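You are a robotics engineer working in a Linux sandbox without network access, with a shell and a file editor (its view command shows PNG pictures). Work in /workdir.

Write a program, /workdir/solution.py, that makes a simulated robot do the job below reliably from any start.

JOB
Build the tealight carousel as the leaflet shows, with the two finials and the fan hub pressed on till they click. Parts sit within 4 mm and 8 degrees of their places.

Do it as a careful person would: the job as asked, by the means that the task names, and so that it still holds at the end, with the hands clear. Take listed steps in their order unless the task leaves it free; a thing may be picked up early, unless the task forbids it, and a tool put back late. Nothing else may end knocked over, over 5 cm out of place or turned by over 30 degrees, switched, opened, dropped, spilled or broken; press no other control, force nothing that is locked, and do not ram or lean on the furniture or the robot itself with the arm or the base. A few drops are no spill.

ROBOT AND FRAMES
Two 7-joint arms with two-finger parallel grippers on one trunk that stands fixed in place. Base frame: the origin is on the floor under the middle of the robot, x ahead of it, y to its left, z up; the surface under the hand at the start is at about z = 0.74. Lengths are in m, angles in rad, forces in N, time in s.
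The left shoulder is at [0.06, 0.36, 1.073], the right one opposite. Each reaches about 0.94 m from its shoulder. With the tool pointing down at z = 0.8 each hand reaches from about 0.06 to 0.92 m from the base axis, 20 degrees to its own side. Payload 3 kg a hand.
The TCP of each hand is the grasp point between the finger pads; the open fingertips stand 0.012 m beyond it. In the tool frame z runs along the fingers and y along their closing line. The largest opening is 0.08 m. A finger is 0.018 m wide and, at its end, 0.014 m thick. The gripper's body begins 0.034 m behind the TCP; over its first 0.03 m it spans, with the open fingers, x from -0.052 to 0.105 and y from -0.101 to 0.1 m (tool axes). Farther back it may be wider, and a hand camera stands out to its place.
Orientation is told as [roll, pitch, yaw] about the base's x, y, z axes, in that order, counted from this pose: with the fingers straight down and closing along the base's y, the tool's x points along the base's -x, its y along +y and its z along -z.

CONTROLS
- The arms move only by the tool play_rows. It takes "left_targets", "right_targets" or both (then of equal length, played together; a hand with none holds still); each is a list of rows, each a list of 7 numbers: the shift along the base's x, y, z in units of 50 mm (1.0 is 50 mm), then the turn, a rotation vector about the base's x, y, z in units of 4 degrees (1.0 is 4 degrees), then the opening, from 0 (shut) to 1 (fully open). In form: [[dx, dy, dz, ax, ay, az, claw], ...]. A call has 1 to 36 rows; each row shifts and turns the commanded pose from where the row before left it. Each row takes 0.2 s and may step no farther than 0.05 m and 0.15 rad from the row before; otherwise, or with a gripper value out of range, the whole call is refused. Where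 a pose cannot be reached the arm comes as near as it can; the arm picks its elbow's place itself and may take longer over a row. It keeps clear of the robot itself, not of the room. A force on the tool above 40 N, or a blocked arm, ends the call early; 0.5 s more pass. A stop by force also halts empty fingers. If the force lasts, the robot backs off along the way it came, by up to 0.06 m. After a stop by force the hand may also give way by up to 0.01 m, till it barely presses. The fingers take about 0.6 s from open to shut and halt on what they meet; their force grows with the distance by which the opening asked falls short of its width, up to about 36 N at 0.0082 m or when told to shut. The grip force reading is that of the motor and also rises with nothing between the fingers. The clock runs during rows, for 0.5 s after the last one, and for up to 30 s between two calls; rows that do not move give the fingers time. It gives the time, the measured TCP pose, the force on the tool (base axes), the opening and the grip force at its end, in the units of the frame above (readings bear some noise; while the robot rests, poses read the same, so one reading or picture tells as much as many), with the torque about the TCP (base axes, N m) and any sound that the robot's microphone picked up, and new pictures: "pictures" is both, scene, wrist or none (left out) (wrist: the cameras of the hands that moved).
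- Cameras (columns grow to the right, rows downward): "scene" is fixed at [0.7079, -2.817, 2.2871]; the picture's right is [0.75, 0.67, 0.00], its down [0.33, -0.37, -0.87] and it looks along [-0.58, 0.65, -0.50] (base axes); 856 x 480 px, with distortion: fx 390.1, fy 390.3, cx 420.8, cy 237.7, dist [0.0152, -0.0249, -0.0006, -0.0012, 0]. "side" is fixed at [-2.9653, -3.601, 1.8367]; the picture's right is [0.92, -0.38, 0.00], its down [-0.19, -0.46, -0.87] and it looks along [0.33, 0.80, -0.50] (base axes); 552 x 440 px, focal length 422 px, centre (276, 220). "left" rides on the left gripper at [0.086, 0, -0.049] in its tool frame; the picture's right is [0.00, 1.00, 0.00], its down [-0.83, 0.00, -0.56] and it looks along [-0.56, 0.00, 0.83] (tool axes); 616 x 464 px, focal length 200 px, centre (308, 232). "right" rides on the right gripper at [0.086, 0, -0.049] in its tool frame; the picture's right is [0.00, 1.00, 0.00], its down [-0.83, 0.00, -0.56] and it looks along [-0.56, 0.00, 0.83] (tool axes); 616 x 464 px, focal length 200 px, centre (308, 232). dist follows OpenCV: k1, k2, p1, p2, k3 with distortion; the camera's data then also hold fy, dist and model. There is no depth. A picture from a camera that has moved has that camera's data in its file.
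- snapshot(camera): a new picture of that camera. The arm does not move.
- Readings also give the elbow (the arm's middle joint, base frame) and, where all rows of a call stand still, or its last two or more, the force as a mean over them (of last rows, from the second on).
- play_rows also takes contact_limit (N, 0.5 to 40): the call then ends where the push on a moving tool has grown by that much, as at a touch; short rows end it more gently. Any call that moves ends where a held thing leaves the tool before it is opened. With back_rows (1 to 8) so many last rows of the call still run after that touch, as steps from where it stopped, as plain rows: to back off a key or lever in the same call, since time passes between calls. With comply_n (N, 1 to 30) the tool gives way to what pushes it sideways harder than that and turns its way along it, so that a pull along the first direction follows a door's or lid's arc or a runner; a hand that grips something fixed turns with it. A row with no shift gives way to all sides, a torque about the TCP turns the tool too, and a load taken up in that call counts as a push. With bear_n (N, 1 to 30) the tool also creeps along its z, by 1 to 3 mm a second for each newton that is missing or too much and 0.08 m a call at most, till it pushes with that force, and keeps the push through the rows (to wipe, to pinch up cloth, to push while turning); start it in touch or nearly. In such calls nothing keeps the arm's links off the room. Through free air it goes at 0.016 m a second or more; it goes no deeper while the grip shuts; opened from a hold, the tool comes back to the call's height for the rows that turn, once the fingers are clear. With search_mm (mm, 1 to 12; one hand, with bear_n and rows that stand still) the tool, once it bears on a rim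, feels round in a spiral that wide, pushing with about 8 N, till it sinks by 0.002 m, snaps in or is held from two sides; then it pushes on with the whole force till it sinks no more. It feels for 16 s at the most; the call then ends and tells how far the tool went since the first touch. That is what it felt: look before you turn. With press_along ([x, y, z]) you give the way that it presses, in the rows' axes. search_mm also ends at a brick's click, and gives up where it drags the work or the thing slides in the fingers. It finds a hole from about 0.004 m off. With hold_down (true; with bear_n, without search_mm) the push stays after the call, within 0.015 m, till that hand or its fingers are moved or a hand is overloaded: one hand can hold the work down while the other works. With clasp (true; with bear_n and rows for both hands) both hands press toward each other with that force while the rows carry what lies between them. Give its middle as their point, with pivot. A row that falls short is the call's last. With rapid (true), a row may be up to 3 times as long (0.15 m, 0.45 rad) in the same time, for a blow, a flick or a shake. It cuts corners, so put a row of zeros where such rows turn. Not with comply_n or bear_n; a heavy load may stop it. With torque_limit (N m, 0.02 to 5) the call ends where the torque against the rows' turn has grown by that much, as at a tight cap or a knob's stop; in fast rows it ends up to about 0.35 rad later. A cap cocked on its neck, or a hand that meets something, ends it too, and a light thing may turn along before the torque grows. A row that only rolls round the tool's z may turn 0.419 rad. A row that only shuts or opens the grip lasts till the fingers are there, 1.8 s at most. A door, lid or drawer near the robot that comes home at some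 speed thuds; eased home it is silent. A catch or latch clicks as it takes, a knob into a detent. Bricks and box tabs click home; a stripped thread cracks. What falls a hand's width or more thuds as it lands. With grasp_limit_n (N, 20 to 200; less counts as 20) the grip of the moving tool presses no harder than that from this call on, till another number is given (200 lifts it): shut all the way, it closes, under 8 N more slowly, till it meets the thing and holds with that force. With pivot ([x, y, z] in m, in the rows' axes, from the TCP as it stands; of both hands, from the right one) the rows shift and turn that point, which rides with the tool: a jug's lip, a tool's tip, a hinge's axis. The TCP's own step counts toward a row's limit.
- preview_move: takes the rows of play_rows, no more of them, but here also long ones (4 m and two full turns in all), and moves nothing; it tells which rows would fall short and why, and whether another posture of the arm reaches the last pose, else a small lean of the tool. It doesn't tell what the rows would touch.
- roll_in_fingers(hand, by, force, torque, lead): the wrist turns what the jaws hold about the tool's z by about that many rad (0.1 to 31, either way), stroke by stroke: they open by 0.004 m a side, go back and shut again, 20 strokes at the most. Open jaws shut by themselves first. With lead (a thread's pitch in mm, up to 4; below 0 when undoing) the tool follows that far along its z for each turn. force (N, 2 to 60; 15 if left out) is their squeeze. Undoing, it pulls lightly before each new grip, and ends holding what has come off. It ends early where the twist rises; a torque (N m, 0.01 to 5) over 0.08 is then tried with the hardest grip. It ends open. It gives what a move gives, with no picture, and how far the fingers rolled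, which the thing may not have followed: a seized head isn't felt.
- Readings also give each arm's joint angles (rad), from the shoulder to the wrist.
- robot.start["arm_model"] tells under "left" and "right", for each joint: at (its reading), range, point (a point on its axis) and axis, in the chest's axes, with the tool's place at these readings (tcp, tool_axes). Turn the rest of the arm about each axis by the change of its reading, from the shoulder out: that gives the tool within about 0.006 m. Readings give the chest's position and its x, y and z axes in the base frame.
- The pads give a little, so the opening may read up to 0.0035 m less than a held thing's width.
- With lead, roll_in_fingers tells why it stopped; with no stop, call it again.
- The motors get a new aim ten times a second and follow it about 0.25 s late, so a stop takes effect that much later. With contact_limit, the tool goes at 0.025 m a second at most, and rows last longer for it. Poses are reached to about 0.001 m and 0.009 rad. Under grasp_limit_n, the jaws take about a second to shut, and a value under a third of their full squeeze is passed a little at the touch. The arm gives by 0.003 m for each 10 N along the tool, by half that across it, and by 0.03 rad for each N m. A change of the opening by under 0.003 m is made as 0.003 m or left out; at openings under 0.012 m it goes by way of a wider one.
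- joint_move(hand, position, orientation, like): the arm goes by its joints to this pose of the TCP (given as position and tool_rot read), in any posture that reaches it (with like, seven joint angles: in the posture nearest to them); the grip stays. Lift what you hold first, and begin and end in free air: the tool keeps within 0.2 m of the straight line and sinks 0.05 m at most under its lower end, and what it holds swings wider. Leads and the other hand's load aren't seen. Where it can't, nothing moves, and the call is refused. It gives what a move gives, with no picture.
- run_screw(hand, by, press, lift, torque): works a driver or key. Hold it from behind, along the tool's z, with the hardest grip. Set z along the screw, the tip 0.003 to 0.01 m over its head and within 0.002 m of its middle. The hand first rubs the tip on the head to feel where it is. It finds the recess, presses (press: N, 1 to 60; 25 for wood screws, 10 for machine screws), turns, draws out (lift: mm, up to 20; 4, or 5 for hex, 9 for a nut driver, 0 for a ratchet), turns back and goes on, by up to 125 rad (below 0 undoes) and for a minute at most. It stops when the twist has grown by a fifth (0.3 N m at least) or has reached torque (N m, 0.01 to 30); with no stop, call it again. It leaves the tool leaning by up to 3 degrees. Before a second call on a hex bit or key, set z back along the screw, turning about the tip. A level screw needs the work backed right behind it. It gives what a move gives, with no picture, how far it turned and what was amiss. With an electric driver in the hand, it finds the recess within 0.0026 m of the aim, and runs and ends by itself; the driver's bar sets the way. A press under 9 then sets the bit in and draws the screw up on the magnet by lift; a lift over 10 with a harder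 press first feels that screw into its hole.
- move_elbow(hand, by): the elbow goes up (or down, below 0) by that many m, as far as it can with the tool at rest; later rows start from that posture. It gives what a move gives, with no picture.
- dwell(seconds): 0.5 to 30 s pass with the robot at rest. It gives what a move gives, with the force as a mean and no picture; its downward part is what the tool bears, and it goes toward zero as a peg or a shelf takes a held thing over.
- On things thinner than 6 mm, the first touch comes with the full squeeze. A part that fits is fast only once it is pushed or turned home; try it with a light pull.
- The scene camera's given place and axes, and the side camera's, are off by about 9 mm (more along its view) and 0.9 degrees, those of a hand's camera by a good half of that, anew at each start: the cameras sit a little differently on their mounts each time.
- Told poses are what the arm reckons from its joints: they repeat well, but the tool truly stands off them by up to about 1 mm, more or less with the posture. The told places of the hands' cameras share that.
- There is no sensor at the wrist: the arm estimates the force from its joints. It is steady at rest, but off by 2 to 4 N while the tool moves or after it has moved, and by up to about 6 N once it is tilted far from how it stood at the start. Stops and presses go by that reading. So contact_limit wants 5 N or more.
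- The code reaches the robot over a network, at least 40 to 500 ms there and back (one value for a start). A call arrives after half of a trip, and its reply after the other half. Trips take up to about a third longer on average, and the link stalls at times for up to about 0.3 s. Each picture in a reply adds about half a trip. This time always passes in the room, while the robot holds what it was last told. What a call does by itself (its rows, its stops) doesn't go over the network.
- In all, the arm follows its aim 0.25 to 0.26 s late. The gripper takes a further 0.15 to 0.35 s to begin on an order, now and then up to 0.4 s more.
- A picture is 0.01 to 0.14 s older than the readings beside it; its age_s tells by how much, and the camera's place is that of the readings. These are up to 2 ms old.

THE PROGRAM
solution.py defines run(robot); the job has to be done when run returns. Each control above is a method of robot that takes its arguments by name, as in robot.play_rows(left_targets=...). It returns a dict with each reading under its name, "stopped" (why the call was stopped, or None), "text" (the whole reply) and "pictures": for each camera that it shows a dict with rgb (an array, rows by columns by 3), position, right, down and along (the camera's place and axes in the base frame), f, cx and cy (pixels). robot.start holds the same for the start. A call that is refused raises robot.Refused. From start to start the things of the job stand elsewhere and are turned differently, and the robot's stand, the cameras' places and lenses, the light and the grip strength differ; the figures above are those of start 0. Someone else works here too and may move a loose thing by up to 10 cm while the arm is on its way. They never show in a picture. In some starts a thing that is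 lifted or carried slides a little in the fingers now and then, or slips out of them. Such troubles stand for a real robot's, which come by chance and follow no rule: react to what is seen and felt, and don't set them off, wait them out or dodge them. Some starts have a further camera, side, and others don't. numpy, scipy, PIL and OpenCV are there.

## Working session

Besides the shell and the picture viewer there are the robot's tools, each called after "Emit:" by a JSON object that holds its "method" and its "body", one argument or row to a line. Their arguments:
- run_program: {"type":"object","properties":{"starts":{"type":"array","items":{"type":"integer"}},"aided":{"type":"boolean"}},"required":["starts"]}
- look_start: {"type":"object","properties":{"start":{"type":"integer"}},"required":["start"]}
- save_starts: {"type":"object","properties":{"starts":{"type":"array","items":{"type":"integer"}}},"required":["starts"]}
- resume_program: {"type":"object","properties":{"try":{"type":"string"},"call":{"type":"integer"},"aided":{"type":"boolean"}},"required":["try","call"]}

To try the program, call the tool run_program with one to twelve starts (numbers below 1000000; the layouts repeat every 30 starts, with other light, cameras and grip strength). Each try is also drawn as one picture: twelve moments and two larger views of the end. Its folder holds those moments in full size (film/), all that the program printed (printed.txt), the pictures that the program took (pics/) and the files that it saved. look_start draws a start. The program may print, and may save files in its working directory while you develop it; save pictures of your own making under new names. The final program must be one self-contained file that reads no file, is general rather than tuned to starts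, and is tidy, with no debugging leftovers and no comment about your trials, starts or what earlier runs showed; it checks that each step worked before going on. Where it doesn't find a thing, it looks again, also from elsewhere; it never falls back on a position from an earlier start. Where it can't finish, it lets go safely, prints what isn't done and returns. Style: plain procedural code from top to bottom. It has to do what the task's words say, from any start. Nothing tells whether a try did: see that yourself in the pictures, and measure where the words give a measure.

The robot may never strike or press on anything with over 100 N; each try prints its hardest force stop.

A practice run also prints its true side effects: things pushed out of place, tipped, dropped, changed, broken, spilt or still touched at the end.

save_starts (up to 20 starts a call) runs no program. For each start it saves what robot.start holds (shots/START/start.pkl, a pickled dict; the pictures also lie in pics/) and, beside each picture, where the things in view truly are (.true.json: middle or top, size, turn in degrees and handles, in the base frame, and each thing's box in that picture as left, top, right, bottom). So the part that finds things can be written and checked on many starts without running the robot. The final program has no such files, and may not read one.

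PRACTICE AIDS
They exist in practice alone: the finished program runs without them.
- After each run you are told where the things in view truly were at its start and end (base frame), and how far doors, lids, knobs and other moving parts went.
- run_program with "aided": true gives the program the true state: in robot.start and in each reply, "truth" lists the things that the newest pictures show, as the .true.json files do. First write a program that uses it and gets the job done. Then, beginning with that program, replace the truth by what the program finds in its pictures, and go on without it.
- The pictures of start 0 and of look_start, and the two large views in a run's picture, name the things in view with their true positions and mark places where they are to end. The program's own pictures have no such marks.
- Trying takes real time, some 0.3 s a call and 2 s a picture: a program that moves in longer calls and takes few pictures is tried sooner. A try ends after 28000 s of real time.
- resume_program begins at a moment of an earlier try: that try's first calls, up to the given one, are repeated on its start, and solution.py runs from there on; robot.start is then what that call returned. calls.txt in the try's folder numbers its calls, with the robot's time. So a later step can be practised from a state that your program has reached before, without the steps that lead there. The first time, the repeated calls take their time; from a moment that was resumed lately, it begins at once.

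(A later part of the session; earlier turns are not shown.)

```bash
cd /workdir && cat src/g_grasp.py
```

```text
# ---------------------------------------------------------------- choosing a grasp

# Where the pads may take each part (the best point first), its width there and how far it goes into its place (mm).
GRIPS = {
    "tealight": (block([0], [0], (12, 9, 6, 3)), 38, 7), "turntable": (block([0], [0], (113, 85, 60)), 5.4, 14),
    "tree": (block([0], [0], [12.5]), 23, 8), "pillar": (block([0], [0], (86, 50)), 17.5, 14),
    "beam": (block((0, 35, -35, 65, -65), [0], [7]), 24, 37), "finial": (block([0], [0], [5.5]), 15, 8),
    "hub": (block([0], [0], [18]), 58, 8), "vane": (block([14], [0], [5.5]), 10, 10),
}
LEANS = [0] + [side * lean for lean in (8, 15, 22, 30, 38, 46, 55, 65) for side in (1, -1)]
# Where the hand can't take a part squarely, it may take it with so much roll.
ROLLS = [0, 11, -11, 24, -24]
# A vane that has fallen may be taken askew by its shank, or by its tab to roll it over.
VANE_SEATS = [frame(GRIPS["vane"][0][0], spin, roll=roll) for spin in (0, 180) for roll in range(-30, 31, 15)] + [
    frame(point, spin) for point in block([0], [0], (-6, -11)) for spin in (90, 270)]
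# The tilts at which a part may be set down to be taken anew: it then stands, or falls upright or onto its rim or side.
RELEASES = {"tealight": (0, 15, 30, 45, 90, 105), "hub": (0, 30, 60, 86, 98), "finial": (0, 15), "tree": (0,),
            "vane": (25, -25, -42, 45, 80, 95, 108)}
# How far over the surface a part is let go of, where the hand reaches below it.
RELEASE_HEIGHTS = {"finial": [0.004], "vane": [0.004, 0.018]}
UNREACHABLE = {hand: [] for hand in HANDS}


def opening_for(kind):
    return round((GRIPS[kind][1] + 12) * MM, 3)


def entry_of(kind):
    return GRIPS[kind][2] * MM


def grasps(kind, tumbled, roll):
    """Tool poses in a part's frame, each with its cost; more of them for a part that has fallen over."""
    period, points = PARTS[kind]["period"] or 15, GRIPS[kind][0]
    seats = VANE_SEATS if tumbled and kind == "vane" else [
        frame(point, spin, roll=roll) for point in points for spin in range(0, period, 180 if period >= 180 else 15)]
    leans = range(-180, 180, 5) if tumbled else LEANS
    return [(abs(lean) / (100 if tumbled else 25) + (depth * MM + norm(seat[:3, 3] - points[0])) / 0.02
             + tilt(seat) / 30, seat @ frame(pitch=lean) @ FINGERS_DOWN @ frame([0, 0, -depth * MM]))
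            for seat, lean, depth in product(seats, leans, (3.5, 6.5, 9.5))]


def as_held(kind, grasp):
    """The grasp once the fingers have shut, for a vane's shank comes square in them."""
    shank, closing = frame(GRIPS["vane"][0][0]), grasp[:3, 1]
    if kind != "vane" or abs(closing[1]) < 0.7:
        return grasp
    return shank @ frame(roll=-np.degrees(np.arctan(closing[2] / closing[1]))) @ inv(shank) @ grasp


def attitudes_at(thing, slant):
    """The thing's poses with its tilt changed to this one; a vane is rolled so far with its blade's edge down."""
    kind, pose = thing["kind"], thing["pose"]
    if kind == "vane" and slant != tilt(pose):
        return [frame(roll=-slant)]
    return [nudged(each, np.r_[-each[:3, 3], (tilt(pose) - slant) * toward(heading(each[:3, 2]) - 90)])
            for each in alike(kind, pose)[::1 if PARTS[kind]["period"] else 24]]


def spare_places(thing, slants):
    """Clear spots on the base and the trays for a part at these tilts."""
    kind = thing["kind"]
    corners = np.vstack([each for _, each in PARTS[kind]["pieces"]])
    middle = (corners.min(axis=0) + corners.max(axis=0)) / 2
    room = solid([turned(*((norm(corners - middle, axis=1).max() / MM + 15, z) for z in (4, 60)))])
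    spots = [known("base")[0]["pose"][:3, 3]] + [
        spot for tray in known("tray") + known("rack")
        for spot in apply(tray["pose"], block(range(-108, 109, 54), range(-88, 89, 88), [0]))]
    spots = [spot for spot in spots if gap(room, frame(spot), others(thing)) > 0.001]
    places = []
    for slant, yaw in product(slants, range(0, 360, 20)):
        for pose in frame(yaw=yaw) @ attitudes_at(thing, slant):
            foot = np.r_[apply(pose, middle)[:2], apply(pose, corners)[:, 2].min()]
            places += [dict(cost=abs(slant) / 45, pose=shifted(pose, spot - foot), host=None) for spot in spots]
    return places


def righting_places(thing):
    """Where a part that has fallen over can be left more upright. A tree rights itself in a pillar's hole."""
    kind, now, base = thing["kind"], tilt(thing["pose"]), known("base")[0]
    places = [dict(place, cost=place["cost"] + 30 * height, pose=raised(place["pose"], height))
              for place in spare_places(thing, [slant for slant in RELEASES.get(kind, ()) if abs(slant) < now - 10])
              for height in RELEASE_HEIGHTS.get(kind, [0])]
    if kind == "tree" and now > 30:
        for spot, yaw, slant in product(PILLAR_SPOTS, range(0, 360, 15), range(-18, 19, 9)):
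            leaning = frame((abs(slant) / 8 - 5) * MM * UP, yaw, slant) @ frame(5 * MM * UP)
            places.append(dict(cost=abs(slant) / 30, pose=base["pose"] @ spot @ leaning, host=base))
    return places


def strains(hand, tools):
    """How awkward each of these tool poses is for the arm."""
    lean, turn, (length, bend) = lean_of(tools), twist(hand, tools), stretch(hand, tools)
    barred = (lean > MOST_LEAN - 10) | (turn > 157) | (bend < BENT_BACK) | (length > STRETCHED)
    barred |= np.minimum(length, stretch(hand, raised(tools, 0.035))[0]) < FOLDED
    barred |= norm(tools[:, :2, 3] - SHOULDERS[hand][:2] * [1, -1], axis=1) < 0.36
    barred |= (tools[:, 2, :3] @ np.vstack(PALM[:-1]).T).min(axis=1) + tools[:, 2, 3] < STATE["table"] + 0.005
    for pose in UNREACHABLE[hand]:
        barred |= (norm(tools[:, :, 3] - pose[:, 3], axis=1) < 0.01) & (norm(tools - pose, axis=(1, 2)) < 0.3)
    cost = (turn / 180) ** 2 + (lean / 60) ** 2 + 8 * np.abs(length - np.clip(length, 0.25, 0.57))
    return np.where(barred, np.inf, cost + np.maximum(10 - bend, 0) / 20)


def crowding(tool, opening, things):
    """How tight the open hand's way straight down to a pose is."""
    total = 0
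    for lift in (0, 0.008, 0.025, 0.05, 0.09):
        for shape, least in ((fingers(opening), 1.4 * MM), (solid_of("palm"), 5 * MM)):
            room = gap(shape, raised(tool, lift), things)
            if room < least:
                return np.inf
            total += 0.4 * least * (1 / room - 1 / FAR)
    return total


def easiest(tools, costs, bound, opening, things):
    """Which of the tool poses is the cheapest with its crowding added, if any is under the bound, and its cost."""
    best = None
    for index in np.argsort(costs):
        if costs[index] + 0.5 >= bound:
            break
        cost = costs[index] + crowding(tools[index], opening, things)
        if cost < bound:
            best, bound = index, cost
    return best, bound


def choose(thing, sources, targets, roll):
    """The best way to get a thing from one of these poses to one of the targets: hand, pose, grasp and target."""
    if not (sources and targets):
        return None
    kind, options = thing["kind"], []
    sources, places = np.array(sources), np.array([target["pose"] for target in targets])
    for cost, grasp in grasps(kind, tilt(thing["pose"]) > 10, roll):
        for hand in HANDS:
            taking = strains(hand, sources @ grasp) + cost + 0.1 * (hand != STATE["hand"])
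            if taking.min() < np.inf:
                giving = strains(hand, places @ as_held(kind, grasp)) + [target["cost"] for target in targets]
                options.append((taking.min() + giving.min(), hand, grasp, taking, giving))
    best, bound = None, np.inf
    for least, hand, grasp, taking, giving in sorted(options, key=itemgetter(0)):
        if least + 1.0 >= bound:
            break
        source, first = easiest(sources @ grasp, taking, bound - giving.min(), opening_for(kind), STATE["things"])
        if source is not None:
            tools = places @ as_held(kind, grasp)
            target, second = easiest(tools, giving, bound - first, opening_for(kind), others(thing))
            if target is not None:
                best, bound = (hand, sources[source], grasp, targets[target]), first + second
    note("choose", kind, "roll", roll, round(bound, 2), *(best and (best[0], coordinates(best[0], best[1] @ best[2]).round(3), coordinates(best[0], best[3]["pose"] @ best[2]).round(3), "tilt", round(tilt(best[3]["pose"]))) or ()))  #DEV
    return best


def destinations(thing):
    """Yields where a part may go: to its place, else more upright, else as it lies to where either can be done."""
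    homes = free_places(thing["kind"])
    yield homes
    upright = righting_places(thing)
    yield upright
    stages = [place["pose"] for place in spare_places(thing, [tilt(thing["pose"])])]
    for _ in range(4):
        choice = choose(thing, stages, homes + [dict(place, cost=place["cost"] + 1) for place in upright], 0)
        if choice is None:
            break
        yield [dict(cost=0, pose=pose, host=None) for pose in alike(thing["kind"], choice[1])]
        stages = [pose for pose in stages if apart(pose, choice[1]) > 0.1]


def plan(thing, targets, roll):
    """A choice of hand, grasp and target that the robot says it can reach."""
    for _ in range(16):
        choice = choose(thing, alike(thing["kind"], thing["pose"]), targets, roll)
        if choice is None:
            break
        hand, source, grasp, target = choice
        make_room(hand)
        raise_elbow(hand)
        poses = [aim_of(hand)]
        for tool in (source @ grasp, target["pose"] @ as_held(thing["kind"], grasp)):
            poses += way(hand, poses[-1], tool, tool[2, 3] + 0.1)
            if not feasible(hand, poses):
                if not unfold(hand):
                    UNREACHABLE[hand].append(tool)
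                break
        else:
            return choice
    return None
```

```bash
cd /workdir && cp v/solution_056.py solution.py && cat src/h_job.py
```

```text
# ---------------------------------------------------------------- building

# The pins that stand out of the beam and take the parts that click, in those parts' frames.
PINS = {"finial": dict(pieces=[("beech", turned((3.9, 1), (3.9, 7), (3.1, 8)))], holes=[]),
        "hub": dict(pieces=[("brass", turned((2.7, -16), (2.7, 7), (1.9, 8)))], holes=[])}
# The beam and the vanes hide their places, which are therefore looked at from both sides.
SIDE_LOOKS = {"beam": [0.045, -0.045], "vane": [0.075, -0.075]}
SETBACKS = 18


def holding(hand):
    held = ARMS[hand]["held"]
    return held is not None and abs(STATE["reply"][hand + "_width"] + 0.001 - held["width"]) < 0.003


def inspect(hand, view):
    """Measures how the held part lies in the fingers, where it may slide, swing or come square. Tells if it could."""
    held, tool = ARMS[hand]["held"], view["tool"]
    plumb = tool @ frame(pitch=np.degrees(np.arctan2(-tool[2, 0], -tool[2, 2])))
    skew = np.degrees(held["hold"][1, 2] * np.cross([0, 1, 0], held["hold"][:3, 2]))
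    holds = [held["hold"]] + [nudged(np.eye(4), np.r_[0, 0, 0, skew]) @ held["hold"]] * int(norm(skew) > 4)
    starts = [plumb @ frame(slide * MM * UP, pitch=swing) @ inv(plumb) @ tool @ hold
              for hold in holds for slide in (0, 7, 14, -7, -14) for swing in (0, 11, -11, 22, -22)]
    pose, good = best_fit([view], bare(PARTS[held["kind"]]), starts, [0.3, 1, 4, max(norm(skew) / 3, 1), 8, 1], plumb)
    note("inspect", held["kind"], round(good, 2), (step_between(held["hold"], inv(tool) @ pose) / [MM, MM, MM, 1, 1, 1]).round(1))  #DEV
    record("inspect", held, [view], pose, good)  #DEV
    if good > 0.3:
        held.update(hold=inv(tool) @ pose, pose=pose)
    return good > 0.3 and holding(hand)


def let_go(hand):
    """Opens the fingers and takes them up and off the part."""
    held = ARMS[hand]["held"]
    held["pose"] = tool_now(hand) @ held["hold"]
    grip(hand, max(opening_for(held["kind"]), min(STATE["reply"][hand + "_width"] + 0.01, 0.08)))
    ARMS[hand]["held"] = None
    move(hand, raised(aim_of(hand), 0.035), stride=0.006)


def reach_for(hand, thing, grasp):
    """Looks at a part from close by and lowers the fingers to this pose on it. Tells if they got there."""
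    tool = thing["pose"] @ grasp
    views = look_from(hand, tool @ frame([-0.07, 0.02, -0.06])) + look_from(hand, raised(tool, 0.04))
    if not views or not locate(thing, views):
        return False
    tool = thing["pose"] @ grasp
    if not travel(hand, raised(tool, 0.03)) or move(hand, tool, stride=0.005, contact_limit=7)["stopped"]:
        note("pick blocked")  #DEV
        move(hand, raised(aim_of(hand), 0.04), stride=0.01)
        return False
    return True


def take(hand, thing, grasp):
    """Shuts the fingers on a part. Tells if they hold it."""
    kind = thing["kind"]
    ARMS[hand]["opening"] = opening_for(kind)
    if not reach_for(hand, thing, grasp):
        return False
    hold = inv(grasp)
    hold[[0, 2], 3] = (inv(tool_now(hand)) @ thing["pose"])[[0, 2], 3]
    thing.update(hold=hold, width=round(GRIPS[kind][1] * MM, 3), source=thing["pose"])
    ARMS[hand]["held"] = thing
    grip(hand, 0)
    if not holding(hand):
        let_go(hand)
    return holding(hand)


def pick(hand, thing, grasp):
    """Takes a part out of where it lies. Tells if it is in the hand."""
    if take(hand, thing, grasp):
        move(hand, raised(aim_of(hand), min(entry_of(thing["kind"]), 0.014) + 0.008), stride=0.004)
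        if not holding(hand):
            let_go(hand)
    return holding(hand)


def press(hand, force, rows, **options):
    """Pushes the held part down. Tells if it clicked."""
    heard = play(hand, [aim_of(hand)] * rows, bear_n=force, press_along=[0, 0, -1], **options).get("heard", "")
    return "snap" in heard or "click" in heard


def insert(hand, goal):
    """Lowers the held part into its place, presses it home and notes if it clicked. Tells if it went in."""
    thing = ARMS[hand]["held"]
    kind = thing["kind"]
    deep_enough = goal[2, 3] + (0.0055 if kind in PINS else 0.0025)
    clicked = press(hand, 10, 30 if kind == "beam" else 18)
    note("inserted", kind, (tool_now(hand)[:3, 3] - goal[:3, 3]) / MM)  #DEV
    if holding(hand) and not clicked and tool_now(hand)[2, 3] > deep_enough:
        clicked = press(hand, 10, 10, search_mm=3)
        note("felt", (tool_now(hand)[:3, 3] - goal[:3, 3]) / MM)  #DEV
    if not holding(hand) or not clicked and tool_now(hand)[2, 3] > deep_enough:
        return False
    if kind in PINS:
        thing["clicked"] = clicked or any(press(hand, force, 12) for force in (15, 20, 25, 30, 30))
    return True


def sight_place(kind, host, spot, views):
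    """Measures where the held part has to go; None if what it goes on is not there."""
    if kind in PINS:
        beam = known("beam")[0]
        place = host["pose"] @ spot
        place = frame(place[:3, 3] if host is beam else beam["pose"][:3, 3] + 29 * MM * UP, heading(place[:, 0]))
        views = unhidden(views, beam, *known("pillar"), *known("turntable"))
        pose, good = fit(views, PINS[kind], place, [2, 2, 0, 0, 0, 0], (7, 4, 3, 2))
        note("pin", round(good, 2), (pose[:3, 3] - place[:3, 3]) / MM)  #DEV
        record("pin", ARMS[views[-1]["hand"]]["held"], views, pose, good)  #DEV
        if good > 0.4 and apart(pose, place) < 0.004:
            return pose
        return place if in_place(beam, views) else None
    if kind != "beam":
        return host["pose"] @ spot if locate(host, views) else None
    if not all([locate(thing, views) for thing in known("pillar") + known("turntable")]):
        return None
    first, second = (apply(pillar["pose"], 112 * MM * UP) for pillar in known("pillar"))
    yaw = heading((host["pose"] @ spot)[:, 0])
    note("pins", first, second, "tip", apply(known("turntable")[0]["pose"], 0.13 * UP), norm(first - second))  #DEV
    return frame((first + second) / 2 - 17 * MM * UP, yaw + wrapped(heading(second - first) - yaw, 180))


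def put(hand, host, spot):
    """Fits the held part at a spot on its host and lets go of it. Tells if it went in."""
    thing, place, views = ARMS[hand]["held"], host["pose"] @ spot, []
    kind, entry = thing["kind"], entry_of(thing["kind"])
    for aside in SIDE_LOOKS.get(kind, [0.04]):
        if holding(hand):
            views += look_from(hand, raised(place, entry) @ inv(thing["hold"]) @ frame([-0.04, aside, -0.035]))
    for above in (0.03, 0.007):
        if not (holding(hand) and travel(hand, raised(place, entry + above) @ inv(thing["hold"]))):
            return False
        views.append(view_here(hand))
        place = sight_place(kind, host, spot, views) if inspect(hand, views[-1]) else None
        if place is None or lean_of(place @ inv(thing["hold"])) > MOST_LEAN:
            return False
    goal = place @ inv(thing["hold"])
    if kind == "beam":
        tip = apply(known("turntable")[0]["pose"], 0.13 * UP)
        move(hand, shifted(goal, np.r_[(tip - place[:3, 3])[:2], entry + 0.003]), stride=0.01, still=1)
        move(hand, raised(goal, 0.022), stride=0.003, contact_limit=8)
    else:
        move(hand, raised(goal, entry + 0.003), stride=0.01, still=1)
    note("over", (step_between(goal, tool_now(hand)) / [MM, MM, MM, 1, 1, 1]).round(1))  #DEV
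    if not (holding(hand) and insert(hand, goal)):
        move(hand, raised(aim_of(hand), entry + 0.015), stride=0.004)
        return False
    let_go(hand)
    thing.update(host=host, pose=host["pose"] @ spot if kind in ("beam", "pillar") else place)
    return True


def set_down(hand, *places):
    """Lowers the held part till it touches, at the first of these places that the hand gets to, and lets go of it."""
    held = ARMS[hand]["held"]
    for place in places:
        if holding(hand) and travel(hand, raised(place, 0.03) @ inv(held["hold"])):
            inspect(hand, view_here(hand))
            break
    if holding(hand):
        down = (place @ inv(held["hold"]))[2, 3] - aim_of(hand)[2, 3] - 0.002
        move(hand, raised(aim_of(hand), down), stride=0.004, contact_limit=6)
    let_go(hand)


def is_seated(hand, thing):
    """Whether a part that the hand has just fitted is seen in its place, unless it has been felt to go onto its pin."""
    return thing["kind"] in PINS or thing["host"]["kind"] == STEPS[thing["kind"]][0] and (
        in_place(thing, [view_here(hand)]) or in_place(thing, look_round(middle_of(thing))))


def press_again(thing):
    """Presses a part that sits on its pin but hasn't clicked, in a new hold with the fingertips above its foot."""
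    thing["pose"] = raised(thing["pose"], 0.002)
    choice = plan(thing, [dict(cost=0, pose=pose) for pose in alike(thing["kind"], thing["pose"])], 0)
    if choice:
        hand, thing["pose"], grasp, _ = choice
        if take(hand, thing, raised(grasp, max(0.015 - grasp[2, 3], 0))):
            insert(hand, tool_now(hand))
            let_go(hand)


def carry_over(hand, thing, grasp, target):
    """Takes a part to its target. Tells if it then sits in its place on the carousel."""
    host, tool = target["host"], thing["pose"] @ grasp
    if not pick(hand, thing, grasp):
        UNREACHABLE[hand].append(tool)
        return False
    if host is None:
        set_down(hand, target["pose"], thing["source"])
        return False
    spot = inv(host["pose"]) @ target["pose"]
    for _ in range(3):
        if put(hand, host, spot):
            return is_seated(hand, thing)
        if not holding(hand):
            break
        look_round(known("base")[0]["pose"][:3, 3])
    else:
        UNREACHABLE[hand].append(tool)
    set_down(hand, thing["source"])
    return False


def ways_out(thing):
    """Yields short, clear slides of a part, no nearer to the table's edge; first those to where it can be grasped."""
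    kind, pose, around = thing["kind"], thing["pose"], others(thing)
    steps = [length * toward(angle) for length in (0.02, 0.045) for angle in range(0, 360, 30)]
    steps = [step for step in steps if (step[0] > -0.001 or pose[0, 3] > 0.47) and all(
        gap(solid_of(kind), shifted(pose, share * step + 0.003 * UP), around) > 0.001 for share in (0.3, 0.6, 1))]
    steps.sort(key=lambda step: abs(pose[0, 3] + step[0] - 0.55) + np.random.uniform(0, 0.015))
    for step in steps:
        thing["pose"] = shifted(pose, step)
        choice = choose(thing, alike(kind, thing["pose"]), free_places(kind) + spare_places(thing, [tilt(pose)]), 0)
        thing["pose"] = pose
        if choice:
            yield step
    yield from steps


def lowest(points):
    return points[points[:, 2] < points[:, 2].min() + 0.001].mean(axis=0)


def plan_drag(thing):
    """A hand, the pose of its shut fingers over a part's top and a slide that they can make, if there is any."""
    top = -lowest(-apply(thing["pose"], solid_of(thing["kind"])["points"]))
    tools = [frame(top + 0.003 * UP, *angles) @ FINGERS_DOWN
             for angles in product(range(0, 360, 15), range(-48, 49, 12), range(-24, 25, 12))]
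    tools = np.array([shifted(tool, tool[:3, 3] - lowest(apply(tool, np.vstack(finger_pieces(0))))) for tool in tools])
    for step in ways_out(thing):
        for hand in sorted(HANDS, key=lambda each: norm(top - SHOULDERS[each])):
            costs = [cost + crowding(shifted(tool, step), 0, others(thing)) if cost < np.inf else cost
                     for tool, cost in zip(tools, strains(hand, tools))]
            best = easiest(tools, costs, np.inf, 0, others(thing))[0]
            if best is not None:
                return hand, tools[best], step
    return None


def drag(thing):
    """Slides or tips a part that no grasp will take, with the shut fingers on its top."""
    choice = plan_drag(thing)
    if choice is None:
        return
    hand, tool, step = choice
    ARMS[hand]["opening"] = 0
    if reach_for(hand, thing, inv(thing["pose"]) @ tool):
        say("drag", thing["kind"], "at call", len(LOG) + OFFSET[0], step.round(3))  #DEV
        press(hand, 6, 8)
        move(hand, shifted(aim_of(hand), 1.15 * step), stride=0.002, bear_n=6, press_along=[0, 0, -1])
        move(hand, raised(aim_of(hand), 0.04), stride=0.01)


def next_move(kind):
    """The part to take next and the plan for it: to its place if possible, else to where it can be taken anew.

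    Tealights that stand go before those on their rims and make room for them; of other parts a fallen one goes first.
    """
    queue = sorted(loose(kind), key=lambda thing: tilt(thing["pose"]) // 10, reverse=kind != "tealight")
    for thing in queue:
        unsink(thing)
    for roll, thing in product(ROLLS, queue):
        for targets in destinations(thing):
            choice = plan(thing, targets, roll)
            if choice:
                return thing, choice
    return None, None


def wanting():
    """The kinds of which not all are in their places, in the leaflet's order."""
    return [kind for kind in STEPS if sum(bool(thing["host"]) for thing in known(kind)) < KIT[kind][0]]


def unclicked(kind):
    return [thing for thing in known(kind) if kind in PINS and thing["host"] and not thing.get("clicked")]


def unblock(kind, again):
    """Finds a part that no grasp will take anew. It drags the part first if it has fallen over or this didn't help."""
    for poses in UNREACHABLE.values():
        poses.clear()
    thing = (loose(kind) + known("base"))[0]
    if thing["kind"] == kind:
        if again or tilt(thing["pose"]) > 10:
            drag(thing)
        STATE["things"] = others(thing)
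    search(middle_of(thing), [kind])


def fit_all(kind):
    """Fits the parts of a kind. After a setback it finds the part anew and goes on. Tells if all are in place."""
    setbacks, blocked = 0, False
    while kind in wanting() and setbacks < SETBACKS:
        checkpoint(kind)  #DEV
        thing, choice = next_move(kind)
        if choice is None:
            setbacks += 4
            unblock(kind, blocked)
        else:
            hand, thing["pose"], grasp, target = choice
            if not carry_over(hand, thing, grasp, target):
                setbacks += 1
                say("setback", kind, "at call", len(LOG) + OFFSET[0], "shunt" if target["host"] is None else "")  #DEV
                STATE["things"] = others(thing)
                search(middle_of(thing), [kind])
        blocked = choice is None
    for thing in unclicked(kind):
        press_again(thing)
    return kind not in wanting()


def build():
    """Finds the kit and goes through the leaflet's steps as far as they succeed."""
    if take_stock():
        for kind in STEPS:
            if not fit_all(kind):
                break


def withdraw():
    """Sets down what the hands still hold and takes them clear of the work."""
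    for hand in HANDS:
        if ARMS[hand]["held"]:
            set_down(hand, ARMS[hand]["held"]["source"])
        park(hand)


def run(robot):
    STATE.update(robot=robot, reply=robot.start)
    for task in (build, withdraw):
        try:
            task()
        except robot.Refused as refusal:
            print("The robot refused a move:", refusal)
    undone = wanting() + [kind + " (no click was heard)" for kind in PINS if unclicked(kind)]
    print("Not done: " + ", ".join(undone) if undone else "The carousel is built.")
```

```bash
cd /workdir && cat src/f_survey.py src/e_things.py
```

```text
# ---------------------------------------------------------------- finding the kit

# How many there are of each part and how high its middle stands over the table in the tray (mm).
KIT = {"hub": (1, 33), "finial": (2, 25), "tree": (3, 38), "turntable": (1, 27), "pillar": (2, 75), "beam": (1, 30),
       "vane": (6, 36), "tealight": (4, 25)}
PALE_WOOD = {"turntable", "pillar", "vane"}
# The support above which a sighting leaves no doubt.
SURE = 0.68
# Views for calibrating: yaw from the arm's bearing, lean, roll, and the camera's distance and height from the base.
BASE_VIEWS = [(0, 0, 0, 0.10, 0.27), (-80, 0, 0, 0.06, 0.20), (0, 0, 20, 0.06, 0.20), (80, 0, 0, 0.06, 0.20),
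              (0, 25, 0, 0.14, 0.16), (0, -20, 0, 0.0, 0.22)]
# Views of each side of the table: the camera's place from the base's middle, yaw and lean.
SIDE_VIEWS = {
    "left": [((-0.30, 0.20, 0.15), 0, -20), ((-0.08, 0.04, 0.18), 70, 0), ((-0.03, 0.22, 0.20), 0, 0),
             ((0.06, 0.40, 0.20), -90, 0), ((0.23, 0.22, 0.21), -165, 0)],
    "right": [((-0.18, -0.25, 0.22), 0, 0), ((-0.05, -0.52, 0.22), 60, 0), ((0.0, -0.28, 0.24), -45, 0)],
}


def white_of(pixels):
    """The colour of the lighter half of the grey among these pixels."""
    grey = pixels[np.ptp(np.log(pixels + 0.02), axis=1) < 0.25]
    return np.median(grey[grey.sum(axis=1) >= np.median(grey.sum(axis=1))], axis=0)


def balance(hand, views, points):
    """Sets the hand's white from the grey that its views show at these points."""
    pixels = [project(view, points) for view in views]
    ARMS[hand]["white"] = white_of(np.vstack(
        [sample(view["rgb"], each)[sample(view["free"], each) > 0.99] for view, each in zip(views, pixels)]))
    for view in views:
        view.update(white=np.float32(ARMS[hand]["white"]), maps={})


def find_base():
    """Finds the base and the leaflet roughly, at first from where the hands stand."""
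    table = lattice([0.58, 0, STATE["table"]], [0.26, 0.4, 0], 0.01)
    for attempt in range(3):
        views = []
        for hand, side in zip(HANDS, (1, -1)):
            if attempt:
                move(hand, frame([0.25 + 0.15 * attempt, side * 0.2, 1.1], -side * 15) @ FINGERS_DOWN)
            views.append(view_here(hand))
            balance(hand, views[-1:], table)
        base, score = find_flat(views, "base", table + 0.02 * UP, [-90])
        behind = lattice(base[:3, 3] + [0.18, 0, -0.02], [0.09, 0.16, 0], 0.01)
        leaflet, shown = find_flat(views, "leaflet", behind, range(-9, 10, 3))
        if score > 0.35 and shown > 0.15:
            STATE["things"] += [dict(kind="base", pose=base, host=None), dict(kind="leaflet", pose=leaflet, host=None)]
            return True
    return False


def calibrate(hand):
    """Finds the hand camera's white and its true place on the hand by looking at the base. Gives the views."""
    base = known("base")[0]
    views = []
    for extra in (0.0, 0.03):
        bearing = heading(base["pose"][:3, 3] - SHOULDERS[hand])
        for turn, lean, roll, back, height in BASE_VIEWS:
            place = base["pose"][:3, 3] - (back + extra) * toward(bearing + turn) + (height + extra) * UP
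            place[2] = max(place[2], STATE["table"] + 0.235) if turn or roll else place[2]
            views += look_from(hand, camera_at(place, bearing + turn, lean, roll))
        if len(views) < 4:
            continue
        balance(hand, views, apply(base["pose"], ring(120, -20)))
        start = find_flat(views[:1], "base", lattice(base["pose"][:3, 3], [0.12, 0.12, 0], 0.008), [-90])[0]
        ARMS[hand]["mount"], pose, good = solve_mount(views, start)
        if good > 0.7:
            base["pose"], STATE["table"] = pose, pose[2, 3] - 0.02
            return [aim_view(view, ARMS[hand]["mount"]) for view in views]
    return []


def missing(kind):
    return len(known(kind)) < KIT[kind][0]


def likely_places(views, part, places, turns):
    """Those of the places that show most of the part's colour, and how well it shows there in each of the turns."""
    colour, inside = probes(part)
    if "spot" in part and len(turns) > 1:
        shown = np.max([colour_score([view], colour, places[:, None] + part["spot"]) for view in views], axis=0)
    else:
        shown = colour_score(views, colour, places[:, None])
    places = places[np.argsort(-shown)[:np.clip(np.sum(shown > 0.2), 1, 12000 if len(turns) < 5 else 3000)]]
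    scores = np.vstack([pose_scores(views, part, some[:, None], turns)
                        for some in np.array_split(places, len(places) * len(turns) // 8000 + 1)])
    if "spot" in part:
        heights = (part["pieces"][0][1] - inside.mean(axis=0)) @ turns[:, 2].T
        scores *= resting(places[:, 2:] + heights.min(axis=0))
    return places, scores


def sightings(views, kind, part, places, tumbled):
    """Yields poses at which the views may show a part that is missing, each with its support, the likeliest first."""
    fakes = {"leaflet", kind} | (PALE_WOOD if kind in PALE_WOOD else set())
    backdrop = fakes | {"base"} if kind == "beam" else fakes
    turns, inside = attitudes(part, tumbled), probes(part)[1]
    middle = frame(inside.mean(axis=0))
    sway = 15 if tumbled and "lies" not in part else 3 if tumbled or part["period"] >= 180 else 0
    play = [4, 4, 4, sway, sway, 12 if sway else 0]
    ends = [middle @ frame(roll=roll) @ inv(middle) for roll in ((0, 180) if tumbled and "spot" not in part else [0])]
    places, scores = likely_places(without(views, backdrop), part, places, turns)
    fits = 0
    while missing(kind) and scores.max() > 0.3 and fits < 14:
        place, turn = np.unravel_index(np.argmax(scores), scores.shape)
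        scores[norm(places - places[place], axis=1) < 0.01] = 0
        pose, score = climb(without(views, backdrop), part, places[place], turns[turn], play)
        promising = score > (0.45 if kind == "tealight" and tilt(pose) < 30 else 0.35)
        fits += 1 if promising else 0.2
        if promising:
            pose, good = max((best_fit(without(views, fakes), bare(part) if tumbled else part,
                                       along_axis(part, pose @ end), play) for end in ends), key=itemgetter(1))
            note("  cand", kind, tumbled, ((pose @ middle)[:3, 3] - known("base")[0]["pose"][:3, 3]) / MM, round(tilt(pose)), "score %.2f good %.2f low %.1f" % (score, good, (apply(pose, solid_of(kind)["points"])[:, 2].min() - STATE["table"]) / MM), plausible(kind, pose))  #DEV
            yield pose, good
            scores[cdist(places, apply(pose, inside)).min(axis=1) < (0.014 if good > SURE else 0)] = 0


def admit(kind, pose):
    """Notes a part that has been sighted, if one is missing and it can lie there."""
    if missing(kind) and plausible(kind, pose):
        place = place_of(kind, pose, 0.008 if kind in PINS else 0.003)
        STATE["things"].append(dict(kind=kind, pose=pose, host=place and place["host"]))


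def seek(views, kind, centre, reach):
    """Looks in the views for those of a kind that are missing, upright at first, and notes the ones that it finds.

    It takes a doubtful sighting only if no better one turns up.
    """
    doubtful = []
    passes = [(PARTS[kind], False), (PARTS[kind], True)] + [(UNDERSIDE, True)] * (kind == "tealight")
    for part, tumbled in passes:
        places = lattice([*centre[:2], STATE["table"] + (25 if tumbled else KIT[kind][1]) * MM], [*reach, 0.02], 0.004)
        if any(thing["host"] for thing in known("turntable")):
            aloft = lattice(raised(known("base")[0]["pose"], 0.1)[:3, 3], [0.11, 0.11, 0.07], 0.005)
            places = np.vstack([places, aloft[(np.abs(aloft - centre)[:, :2] < reach).all(axis=1)]])
        for pose, good in sightings(views, kind, part, places, tumbled) if views and missing(kind) else ():
            if good > part.get("sure", SURE):
                admit(kind, pose)
            elif good > 0.5:
                doubtful.append((pose, good - 0.05 * tumbled))
    for pose, _ in sorted(doubtful, key=itemgetter(1), reverse=True):
        admit(kind, pose)


def find_leaflet(views):
    behind = lattice(known("base")[0]["pose"][:3, 3] + [0.18, 0, -0.02], [0.09, 0.16, 0], 0.01)
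    rough = find_flat(views, "leaflet", behind, range(-9, 10, 3))[0]
    known("leaflet")[0]["pose"] = fit(views, PARTS["leaflet"], rough, [8, 8, 0, 0, 0, 3])[0]


def find_support(thing, views, least):
    """Finds the base or a tray within a hand's width of where it is thought to be."""
    part, pose = as_seen(thing), thing["pose"]
    views = without(unhidden(views, thing), ["leaflet"])
    yaws = heading(pose[:, 0]) + np.arange(-15, 16, 3)
    rough = find_flat(views, thing["kind"], lattice(pose[:3, 3], [0.12, 0.12, 0], 0.01), yaws)[0]
    if thing["kind"] == "base":
        rough[:3, :3] = pose[:3, :3]
        rough = fit(views, dict(part, holes=[]), rough, [8, 8, 0, 0, 0, 0], (14, 7, 3))[0]
        rough = spin_onto_holes(views, part, rough) if len(part["holes"]) > 2 else rough
        pose, good = fit(views, part, rough, [2, 2, 0, 0, 0, 2])
    else:
        pose, good = max((fit(views, part, shifted(rough, by), [8, 8, 0, 0, 0, 3], (14, 7, 3, 2))
                          for by in lattice([0, 0, 0], [0.02, 0.02, 0], 0.02)), key=itemgetter(1))
    note("support", thing["kind"], round(good, 2), step_between(thing["pose"], pose) / [MM, MM, MM, 1, 1, 1])  #DEV
    if good > least:
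        carry_along(thing, pose)


def survey(hand, views):
    """Finds the tray on the hand's side and the parts on and round it."""
    middle, side = known("base")[0]["pose"][:3, 3], 1 if hand == "left" else -1
    for place, yaw, lean in SIDE_VIEWS[hand]:
        views = views + look_from(hand, camera_at(middle + place, yaw, lean))
    for kind in KIT:
        if (kind in ("beam", "vane", "tealight")) == (hand == "left"):
            seek(views, kind, middle + [0, side * 0.3, 0], [0.3, 0.28])
    tray = dict(kind="rack" if hand == "left" else "tray", pose=frame(middle + [-0.03, side * 0.28, -0.002]), host=None)
    find_support(tray, views, 0.25)
    STATE["things"].append(tray)
    note("survey", hand, len(views), {kind: len(known(kind)) for kind in KIT})  #DEV
    record("survey", tray, views, tray["pose"], 0)  #DEV


def look_round(centre):
    """Views of a place from several sides, by the nearer hand unless the other one holds a part."""
    hand = min(HANDS, key=lambda each: (not ARMS[each]["held"], norm(centre - SHOULDERS[each])))
    if not ARMS[hand]["held"]:
        ARMS[hand]["opening"] = 0.08
    bearing = heading(centre - SHOULDERS[hand]) + WRIST_MIDDLE[hand]
    place = np.r_[centre[:2], STATE["table"] + 0.225]
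    views = [view for yaw in bearing + np.array([-135, -45, 45, 135])
             for view in look_from(hand, camera_at(place - 0.11 * toward(yaw), yaw))]
    for thing in known("base") + known("tray") + known("rack"):
        if views and norm((thing["pose"][:3, 3] - centre)[:2]) < 0.15 and not in_place(thing, views):
            find_support(thing, views, 0.5)
    return views


def search(centre, kinds):
    """Looks round a place, and then ever farther from it, till no part of these kinds is missing."""
    sweep = lattice(known("base")[0]["pose"][:3, 3] + [-0.03, 0, 0], [0.11, 0.44, 0], 0.22)
    for place in [centre, *sweep[np.argsort(norm(sweep - centre, axis=1))]]:
        views = look_round(place)
        for kind in KIT:
            seek(views, kind, place, [0.18, 0.18])
        note("searched", place, len(views), {kind: len(known(kind)) for kind in KIT})  #DEV
        record("search", known("base")[0], views, known("base")[0]["pose"], 0)  #DEV
        if not any(map(missing, kinds)):
            break


def take_stock():
    """Finds the base, calibrates both cameras on it and finds the parts. Tells if the work can begin."""
    if not find_base():
        return False
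    seen = []
    for hand in ("right", "left"):
        views = calibrate(hand)
        if not views:
            return False
        seen += views
        find_leaflet(seen)
        survey(hand, views)
    if any(map(missing, KIT)):
        search(known("base")[0]["pose"][:3, 3], KIT)
    return True


# ---------------------------------------------------------------- keeping track

# The leaflet's steps after the base: each part, what it goes on, and where.
STEPS = {
    "tealight": ("base", TEALIGHT_SPOTS), "turntable": ("base", [frame()]), "tree": ("turntable", TREE_SPOTS),
    "pillar": ("base", PILLAR_SPOTS), "beam": ("base", [frame(95 * MM * UP)]),
    "finial": ("beam", [raised(spot, 12 * MM) for spot in PILLAR_SPOTS]), "hub": ("turntable", [frame(124 * MM * UP)]),
    "vane": ("hub", VANE_SPOTS),
}
# How far a part may lean in its hole or on its pin.
SWAYS = {"vane": 6, "pillar": 2.5, "turntable": 2.5, "hub": 2.5}


def known(kind):
    return [thing for thing in STATE["things"] if thing["kind"] == kind]


def loose(kind):
    return [thing for thing in known(kind) if not thing["host"]]


def alike(kind, pose):
    """All poses in which a part looks as it does in this one."""
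    if not PARTS[kind]["period"] and tilt(pose) > 7:
        return [frame(pose[:3, 3], heading(pose[:3, 2]), tilt(pose)) @ frame(yaw=yaw) for yaw in np.arange(0, 360, 7.5)]
    return [pose @ frame(yaw=yaw) for yaw in range(0, 360, PARTS[kind]["period"] or 15)]


def free_places(kind):
    """Where a part of this kind is still wanted."""
    host_kind, spots = STEPS[kind]
    return [dict(cost=0, pose=pose, host=host) for host in known(host_kind) for spot in spots
            if (host["host"] or host_kind == "base")
            and not any(thing["host"] and apart(thing["pose"], host["pose"] @ spot) < 0.01 for thing in known(kind))
            for pose in alike(kind, host["pose"] @ spot)]


def place_of(kind, pose, above):
    """The free place in which a part with this pose sits, or up to so much above it; None if there is none."""
    for place in free_places(kind):
        step = step_between(place["pose"], pose)
        spin = step[5] if PARTS[kind]["period"] >= 180 else 0
        if norm(step[:2]) < 0.005 and -0.003 < step[2] < above and tilt(pose) < 8 and abs(spin) < 8:
            return place
    return None


def plausible(kind, pose):
    """Whether a part in this pose rests on something and passes through nothing but its own holes."""
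    middle, tumbled = middle_of(dict(kind=kind, pose=pose)), tilt(pose) > 7
    if any(norm(middle_of(other) - middle) < 0.012 for other in known(kind)):
        return False
    if place_of(kind, pose, 0.025):
        return True
    if kind == "tealight" and not resting(apply(pose, solid_of(kind)["points"])[:, 2].min()):
        return False
    room = gap(solid_of(kind, tumbled), pose, others(*known("leaflet")))
    sunk = 0.008 if kind == "tealight" else 0.005
    return -sunk < room and (room < 0.005 or not tumbled and (room < 0.012 or not known("rack")))


def unsink(thing):
    """Corrects the pose of a part that stands on a tray but was measured as a little sunk into it."""
    for tray in known("tray") + known("rack"):
        pose = thing["pose"]
        sunk = -gap(solid_of(thing["kind"], False), pose, [tray])
        if 0 < sunk < 0.005 and tilt(pose) < 7 and pose[2, 3] > tray["pose"][2, 3] - 0.005:
            thing["pose"] = raised(pose, sunk)


def carry_along(thing, pose):
    """Notes a thing's new pose, and so that of all that sits on it."""
    for other in STATE["things"]:
        if other["host"] is thing:
            carry_along(other, pose @ inv(thing["pose"]) @ other["pose"])
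    thing["pose"] = pose


def unhidden(views, thing, *spared):
    """The views with all that may stand in front of the thing masked out, but for the spared things."""
    level, result = middle_of(thing)[2] + 0.002, []
    for view in views:
        held = ARMS[view["hand"]]["held"]
        if held:
            held["pose"] = view["tool"] @ held["hold"]
        result.append(masked(view, [corners for other in others(thing, *spared) if other["kind"] != "leaflet"
                                    for corners in corners_of(other) if corners[:, 2].max() > level]))
    return result


def without(views, kinds):
    """The views with all known things of these kinds masked out."""
    hidden = [corners for thing in STATE["things"] if thing["kind"] in kinds for corners in corners_of(thing)]
    return [masked(view, hidden) for view in views]


def as_seen(thing):
    """The thing's part without the holes that are filled."""
    part = PARTS[thing["kind"]]
    filled = [other["pose"][:2, 3] for other in STATE["things"] if other["host"] is thing
              or thing["kind"] == "beam" and other["host"]]
    holes = [hole for hole in part["holes"]
             if all(norm(apply(thing["pose"], hole.mean(axis=0))[:2] - each) > 0.009 for each in filled)]
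    return dict(part, holes=holes, period=part["period"] if len(holes) == len(part["holes"]) else 30)


def may_be_at(views, part, pose, least):
    """Whether the views show a part at this pose, or too little of the place to tell."""
    edges = [find_edges(view, part, pose, 2) for view in views]
    note("   shown", sum(len(rows) for rows in edges), round(support(views, pose, edges), 2))  #DEV
    return sum(len(rows) for rows in edges) < 25 or support(views, pose, edges) > least


def remeasure(thing, views):
    """The thing's pose as the views show it near where it was."""
    kind, pose, part = thing["kind"], thing["pose"], as_seen(thing)
    tumbled = tilt(pose) > 7 and not thing["host"]
    sway = 6 if tumbled or kind == "beam" and not thing["host"] else SWAYS.get(kind, 0)
    spin = 6 if tumbled or part["holes"] or part["period"] >= 180 else 0
    start = pose if sway > 3 else frame(pose[:3, 3], heading(pose[:3, 0]))
    if kind == "turntable" and not tumbled:
        start = lean_onto_spindle(views, pose)
    starts = along_axis(PARTS[kind], start) if kind in KIT and not thing["host"] else [start]
    pose, good = best_fit(views, bare(part) if tumbled else part, starts, [4, 4, 3 if tumbled else 1, sway, sway, spin])
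    note("locate", thing["kind"], len(views), round(good, 2), (step_between(thing["pose"], pose) / [MM, MM, MM, 1, 1, 1]).round(1), pose[:3, 3], "tilt %.1f" % tilt(pose))  #DEV
    record("locate", thing, views, pose, good)  #DEV
    return pose


def locate(thing, views):
    """Measures a thing anew from close by. Tells if it is there, in the last view too."""
    part, views = as_seen(thing), unhidden(views, thing)
    pose = remeasure(thing, views)
    there = may_be_at(views, part, pose, 0.33) and may_be_at(views[-1:], part, pose, 0.2)
    if there:
        carry_along(thing, pose)
    return there


def in_place(thing, views):
    """Whether the views agree with where a thing is thought to be."""
    part, views = as_seen(thing), unhidden(views, thing)
    if may_be_at(views, part, thing["pose"], 0.5):
        return True
    pose = remeasure(thing, views)
    moved = norm(middle_of(dict(thing, pose=pose)) - middle_of(thing))
    sway = 0.012 if thing["kind"] == "vane" else 0.006
    return moved < sway and tilt(inv(pose) @ thing["pose"]) < 12 and may_be_at(views, part, pose, 0.4)
```

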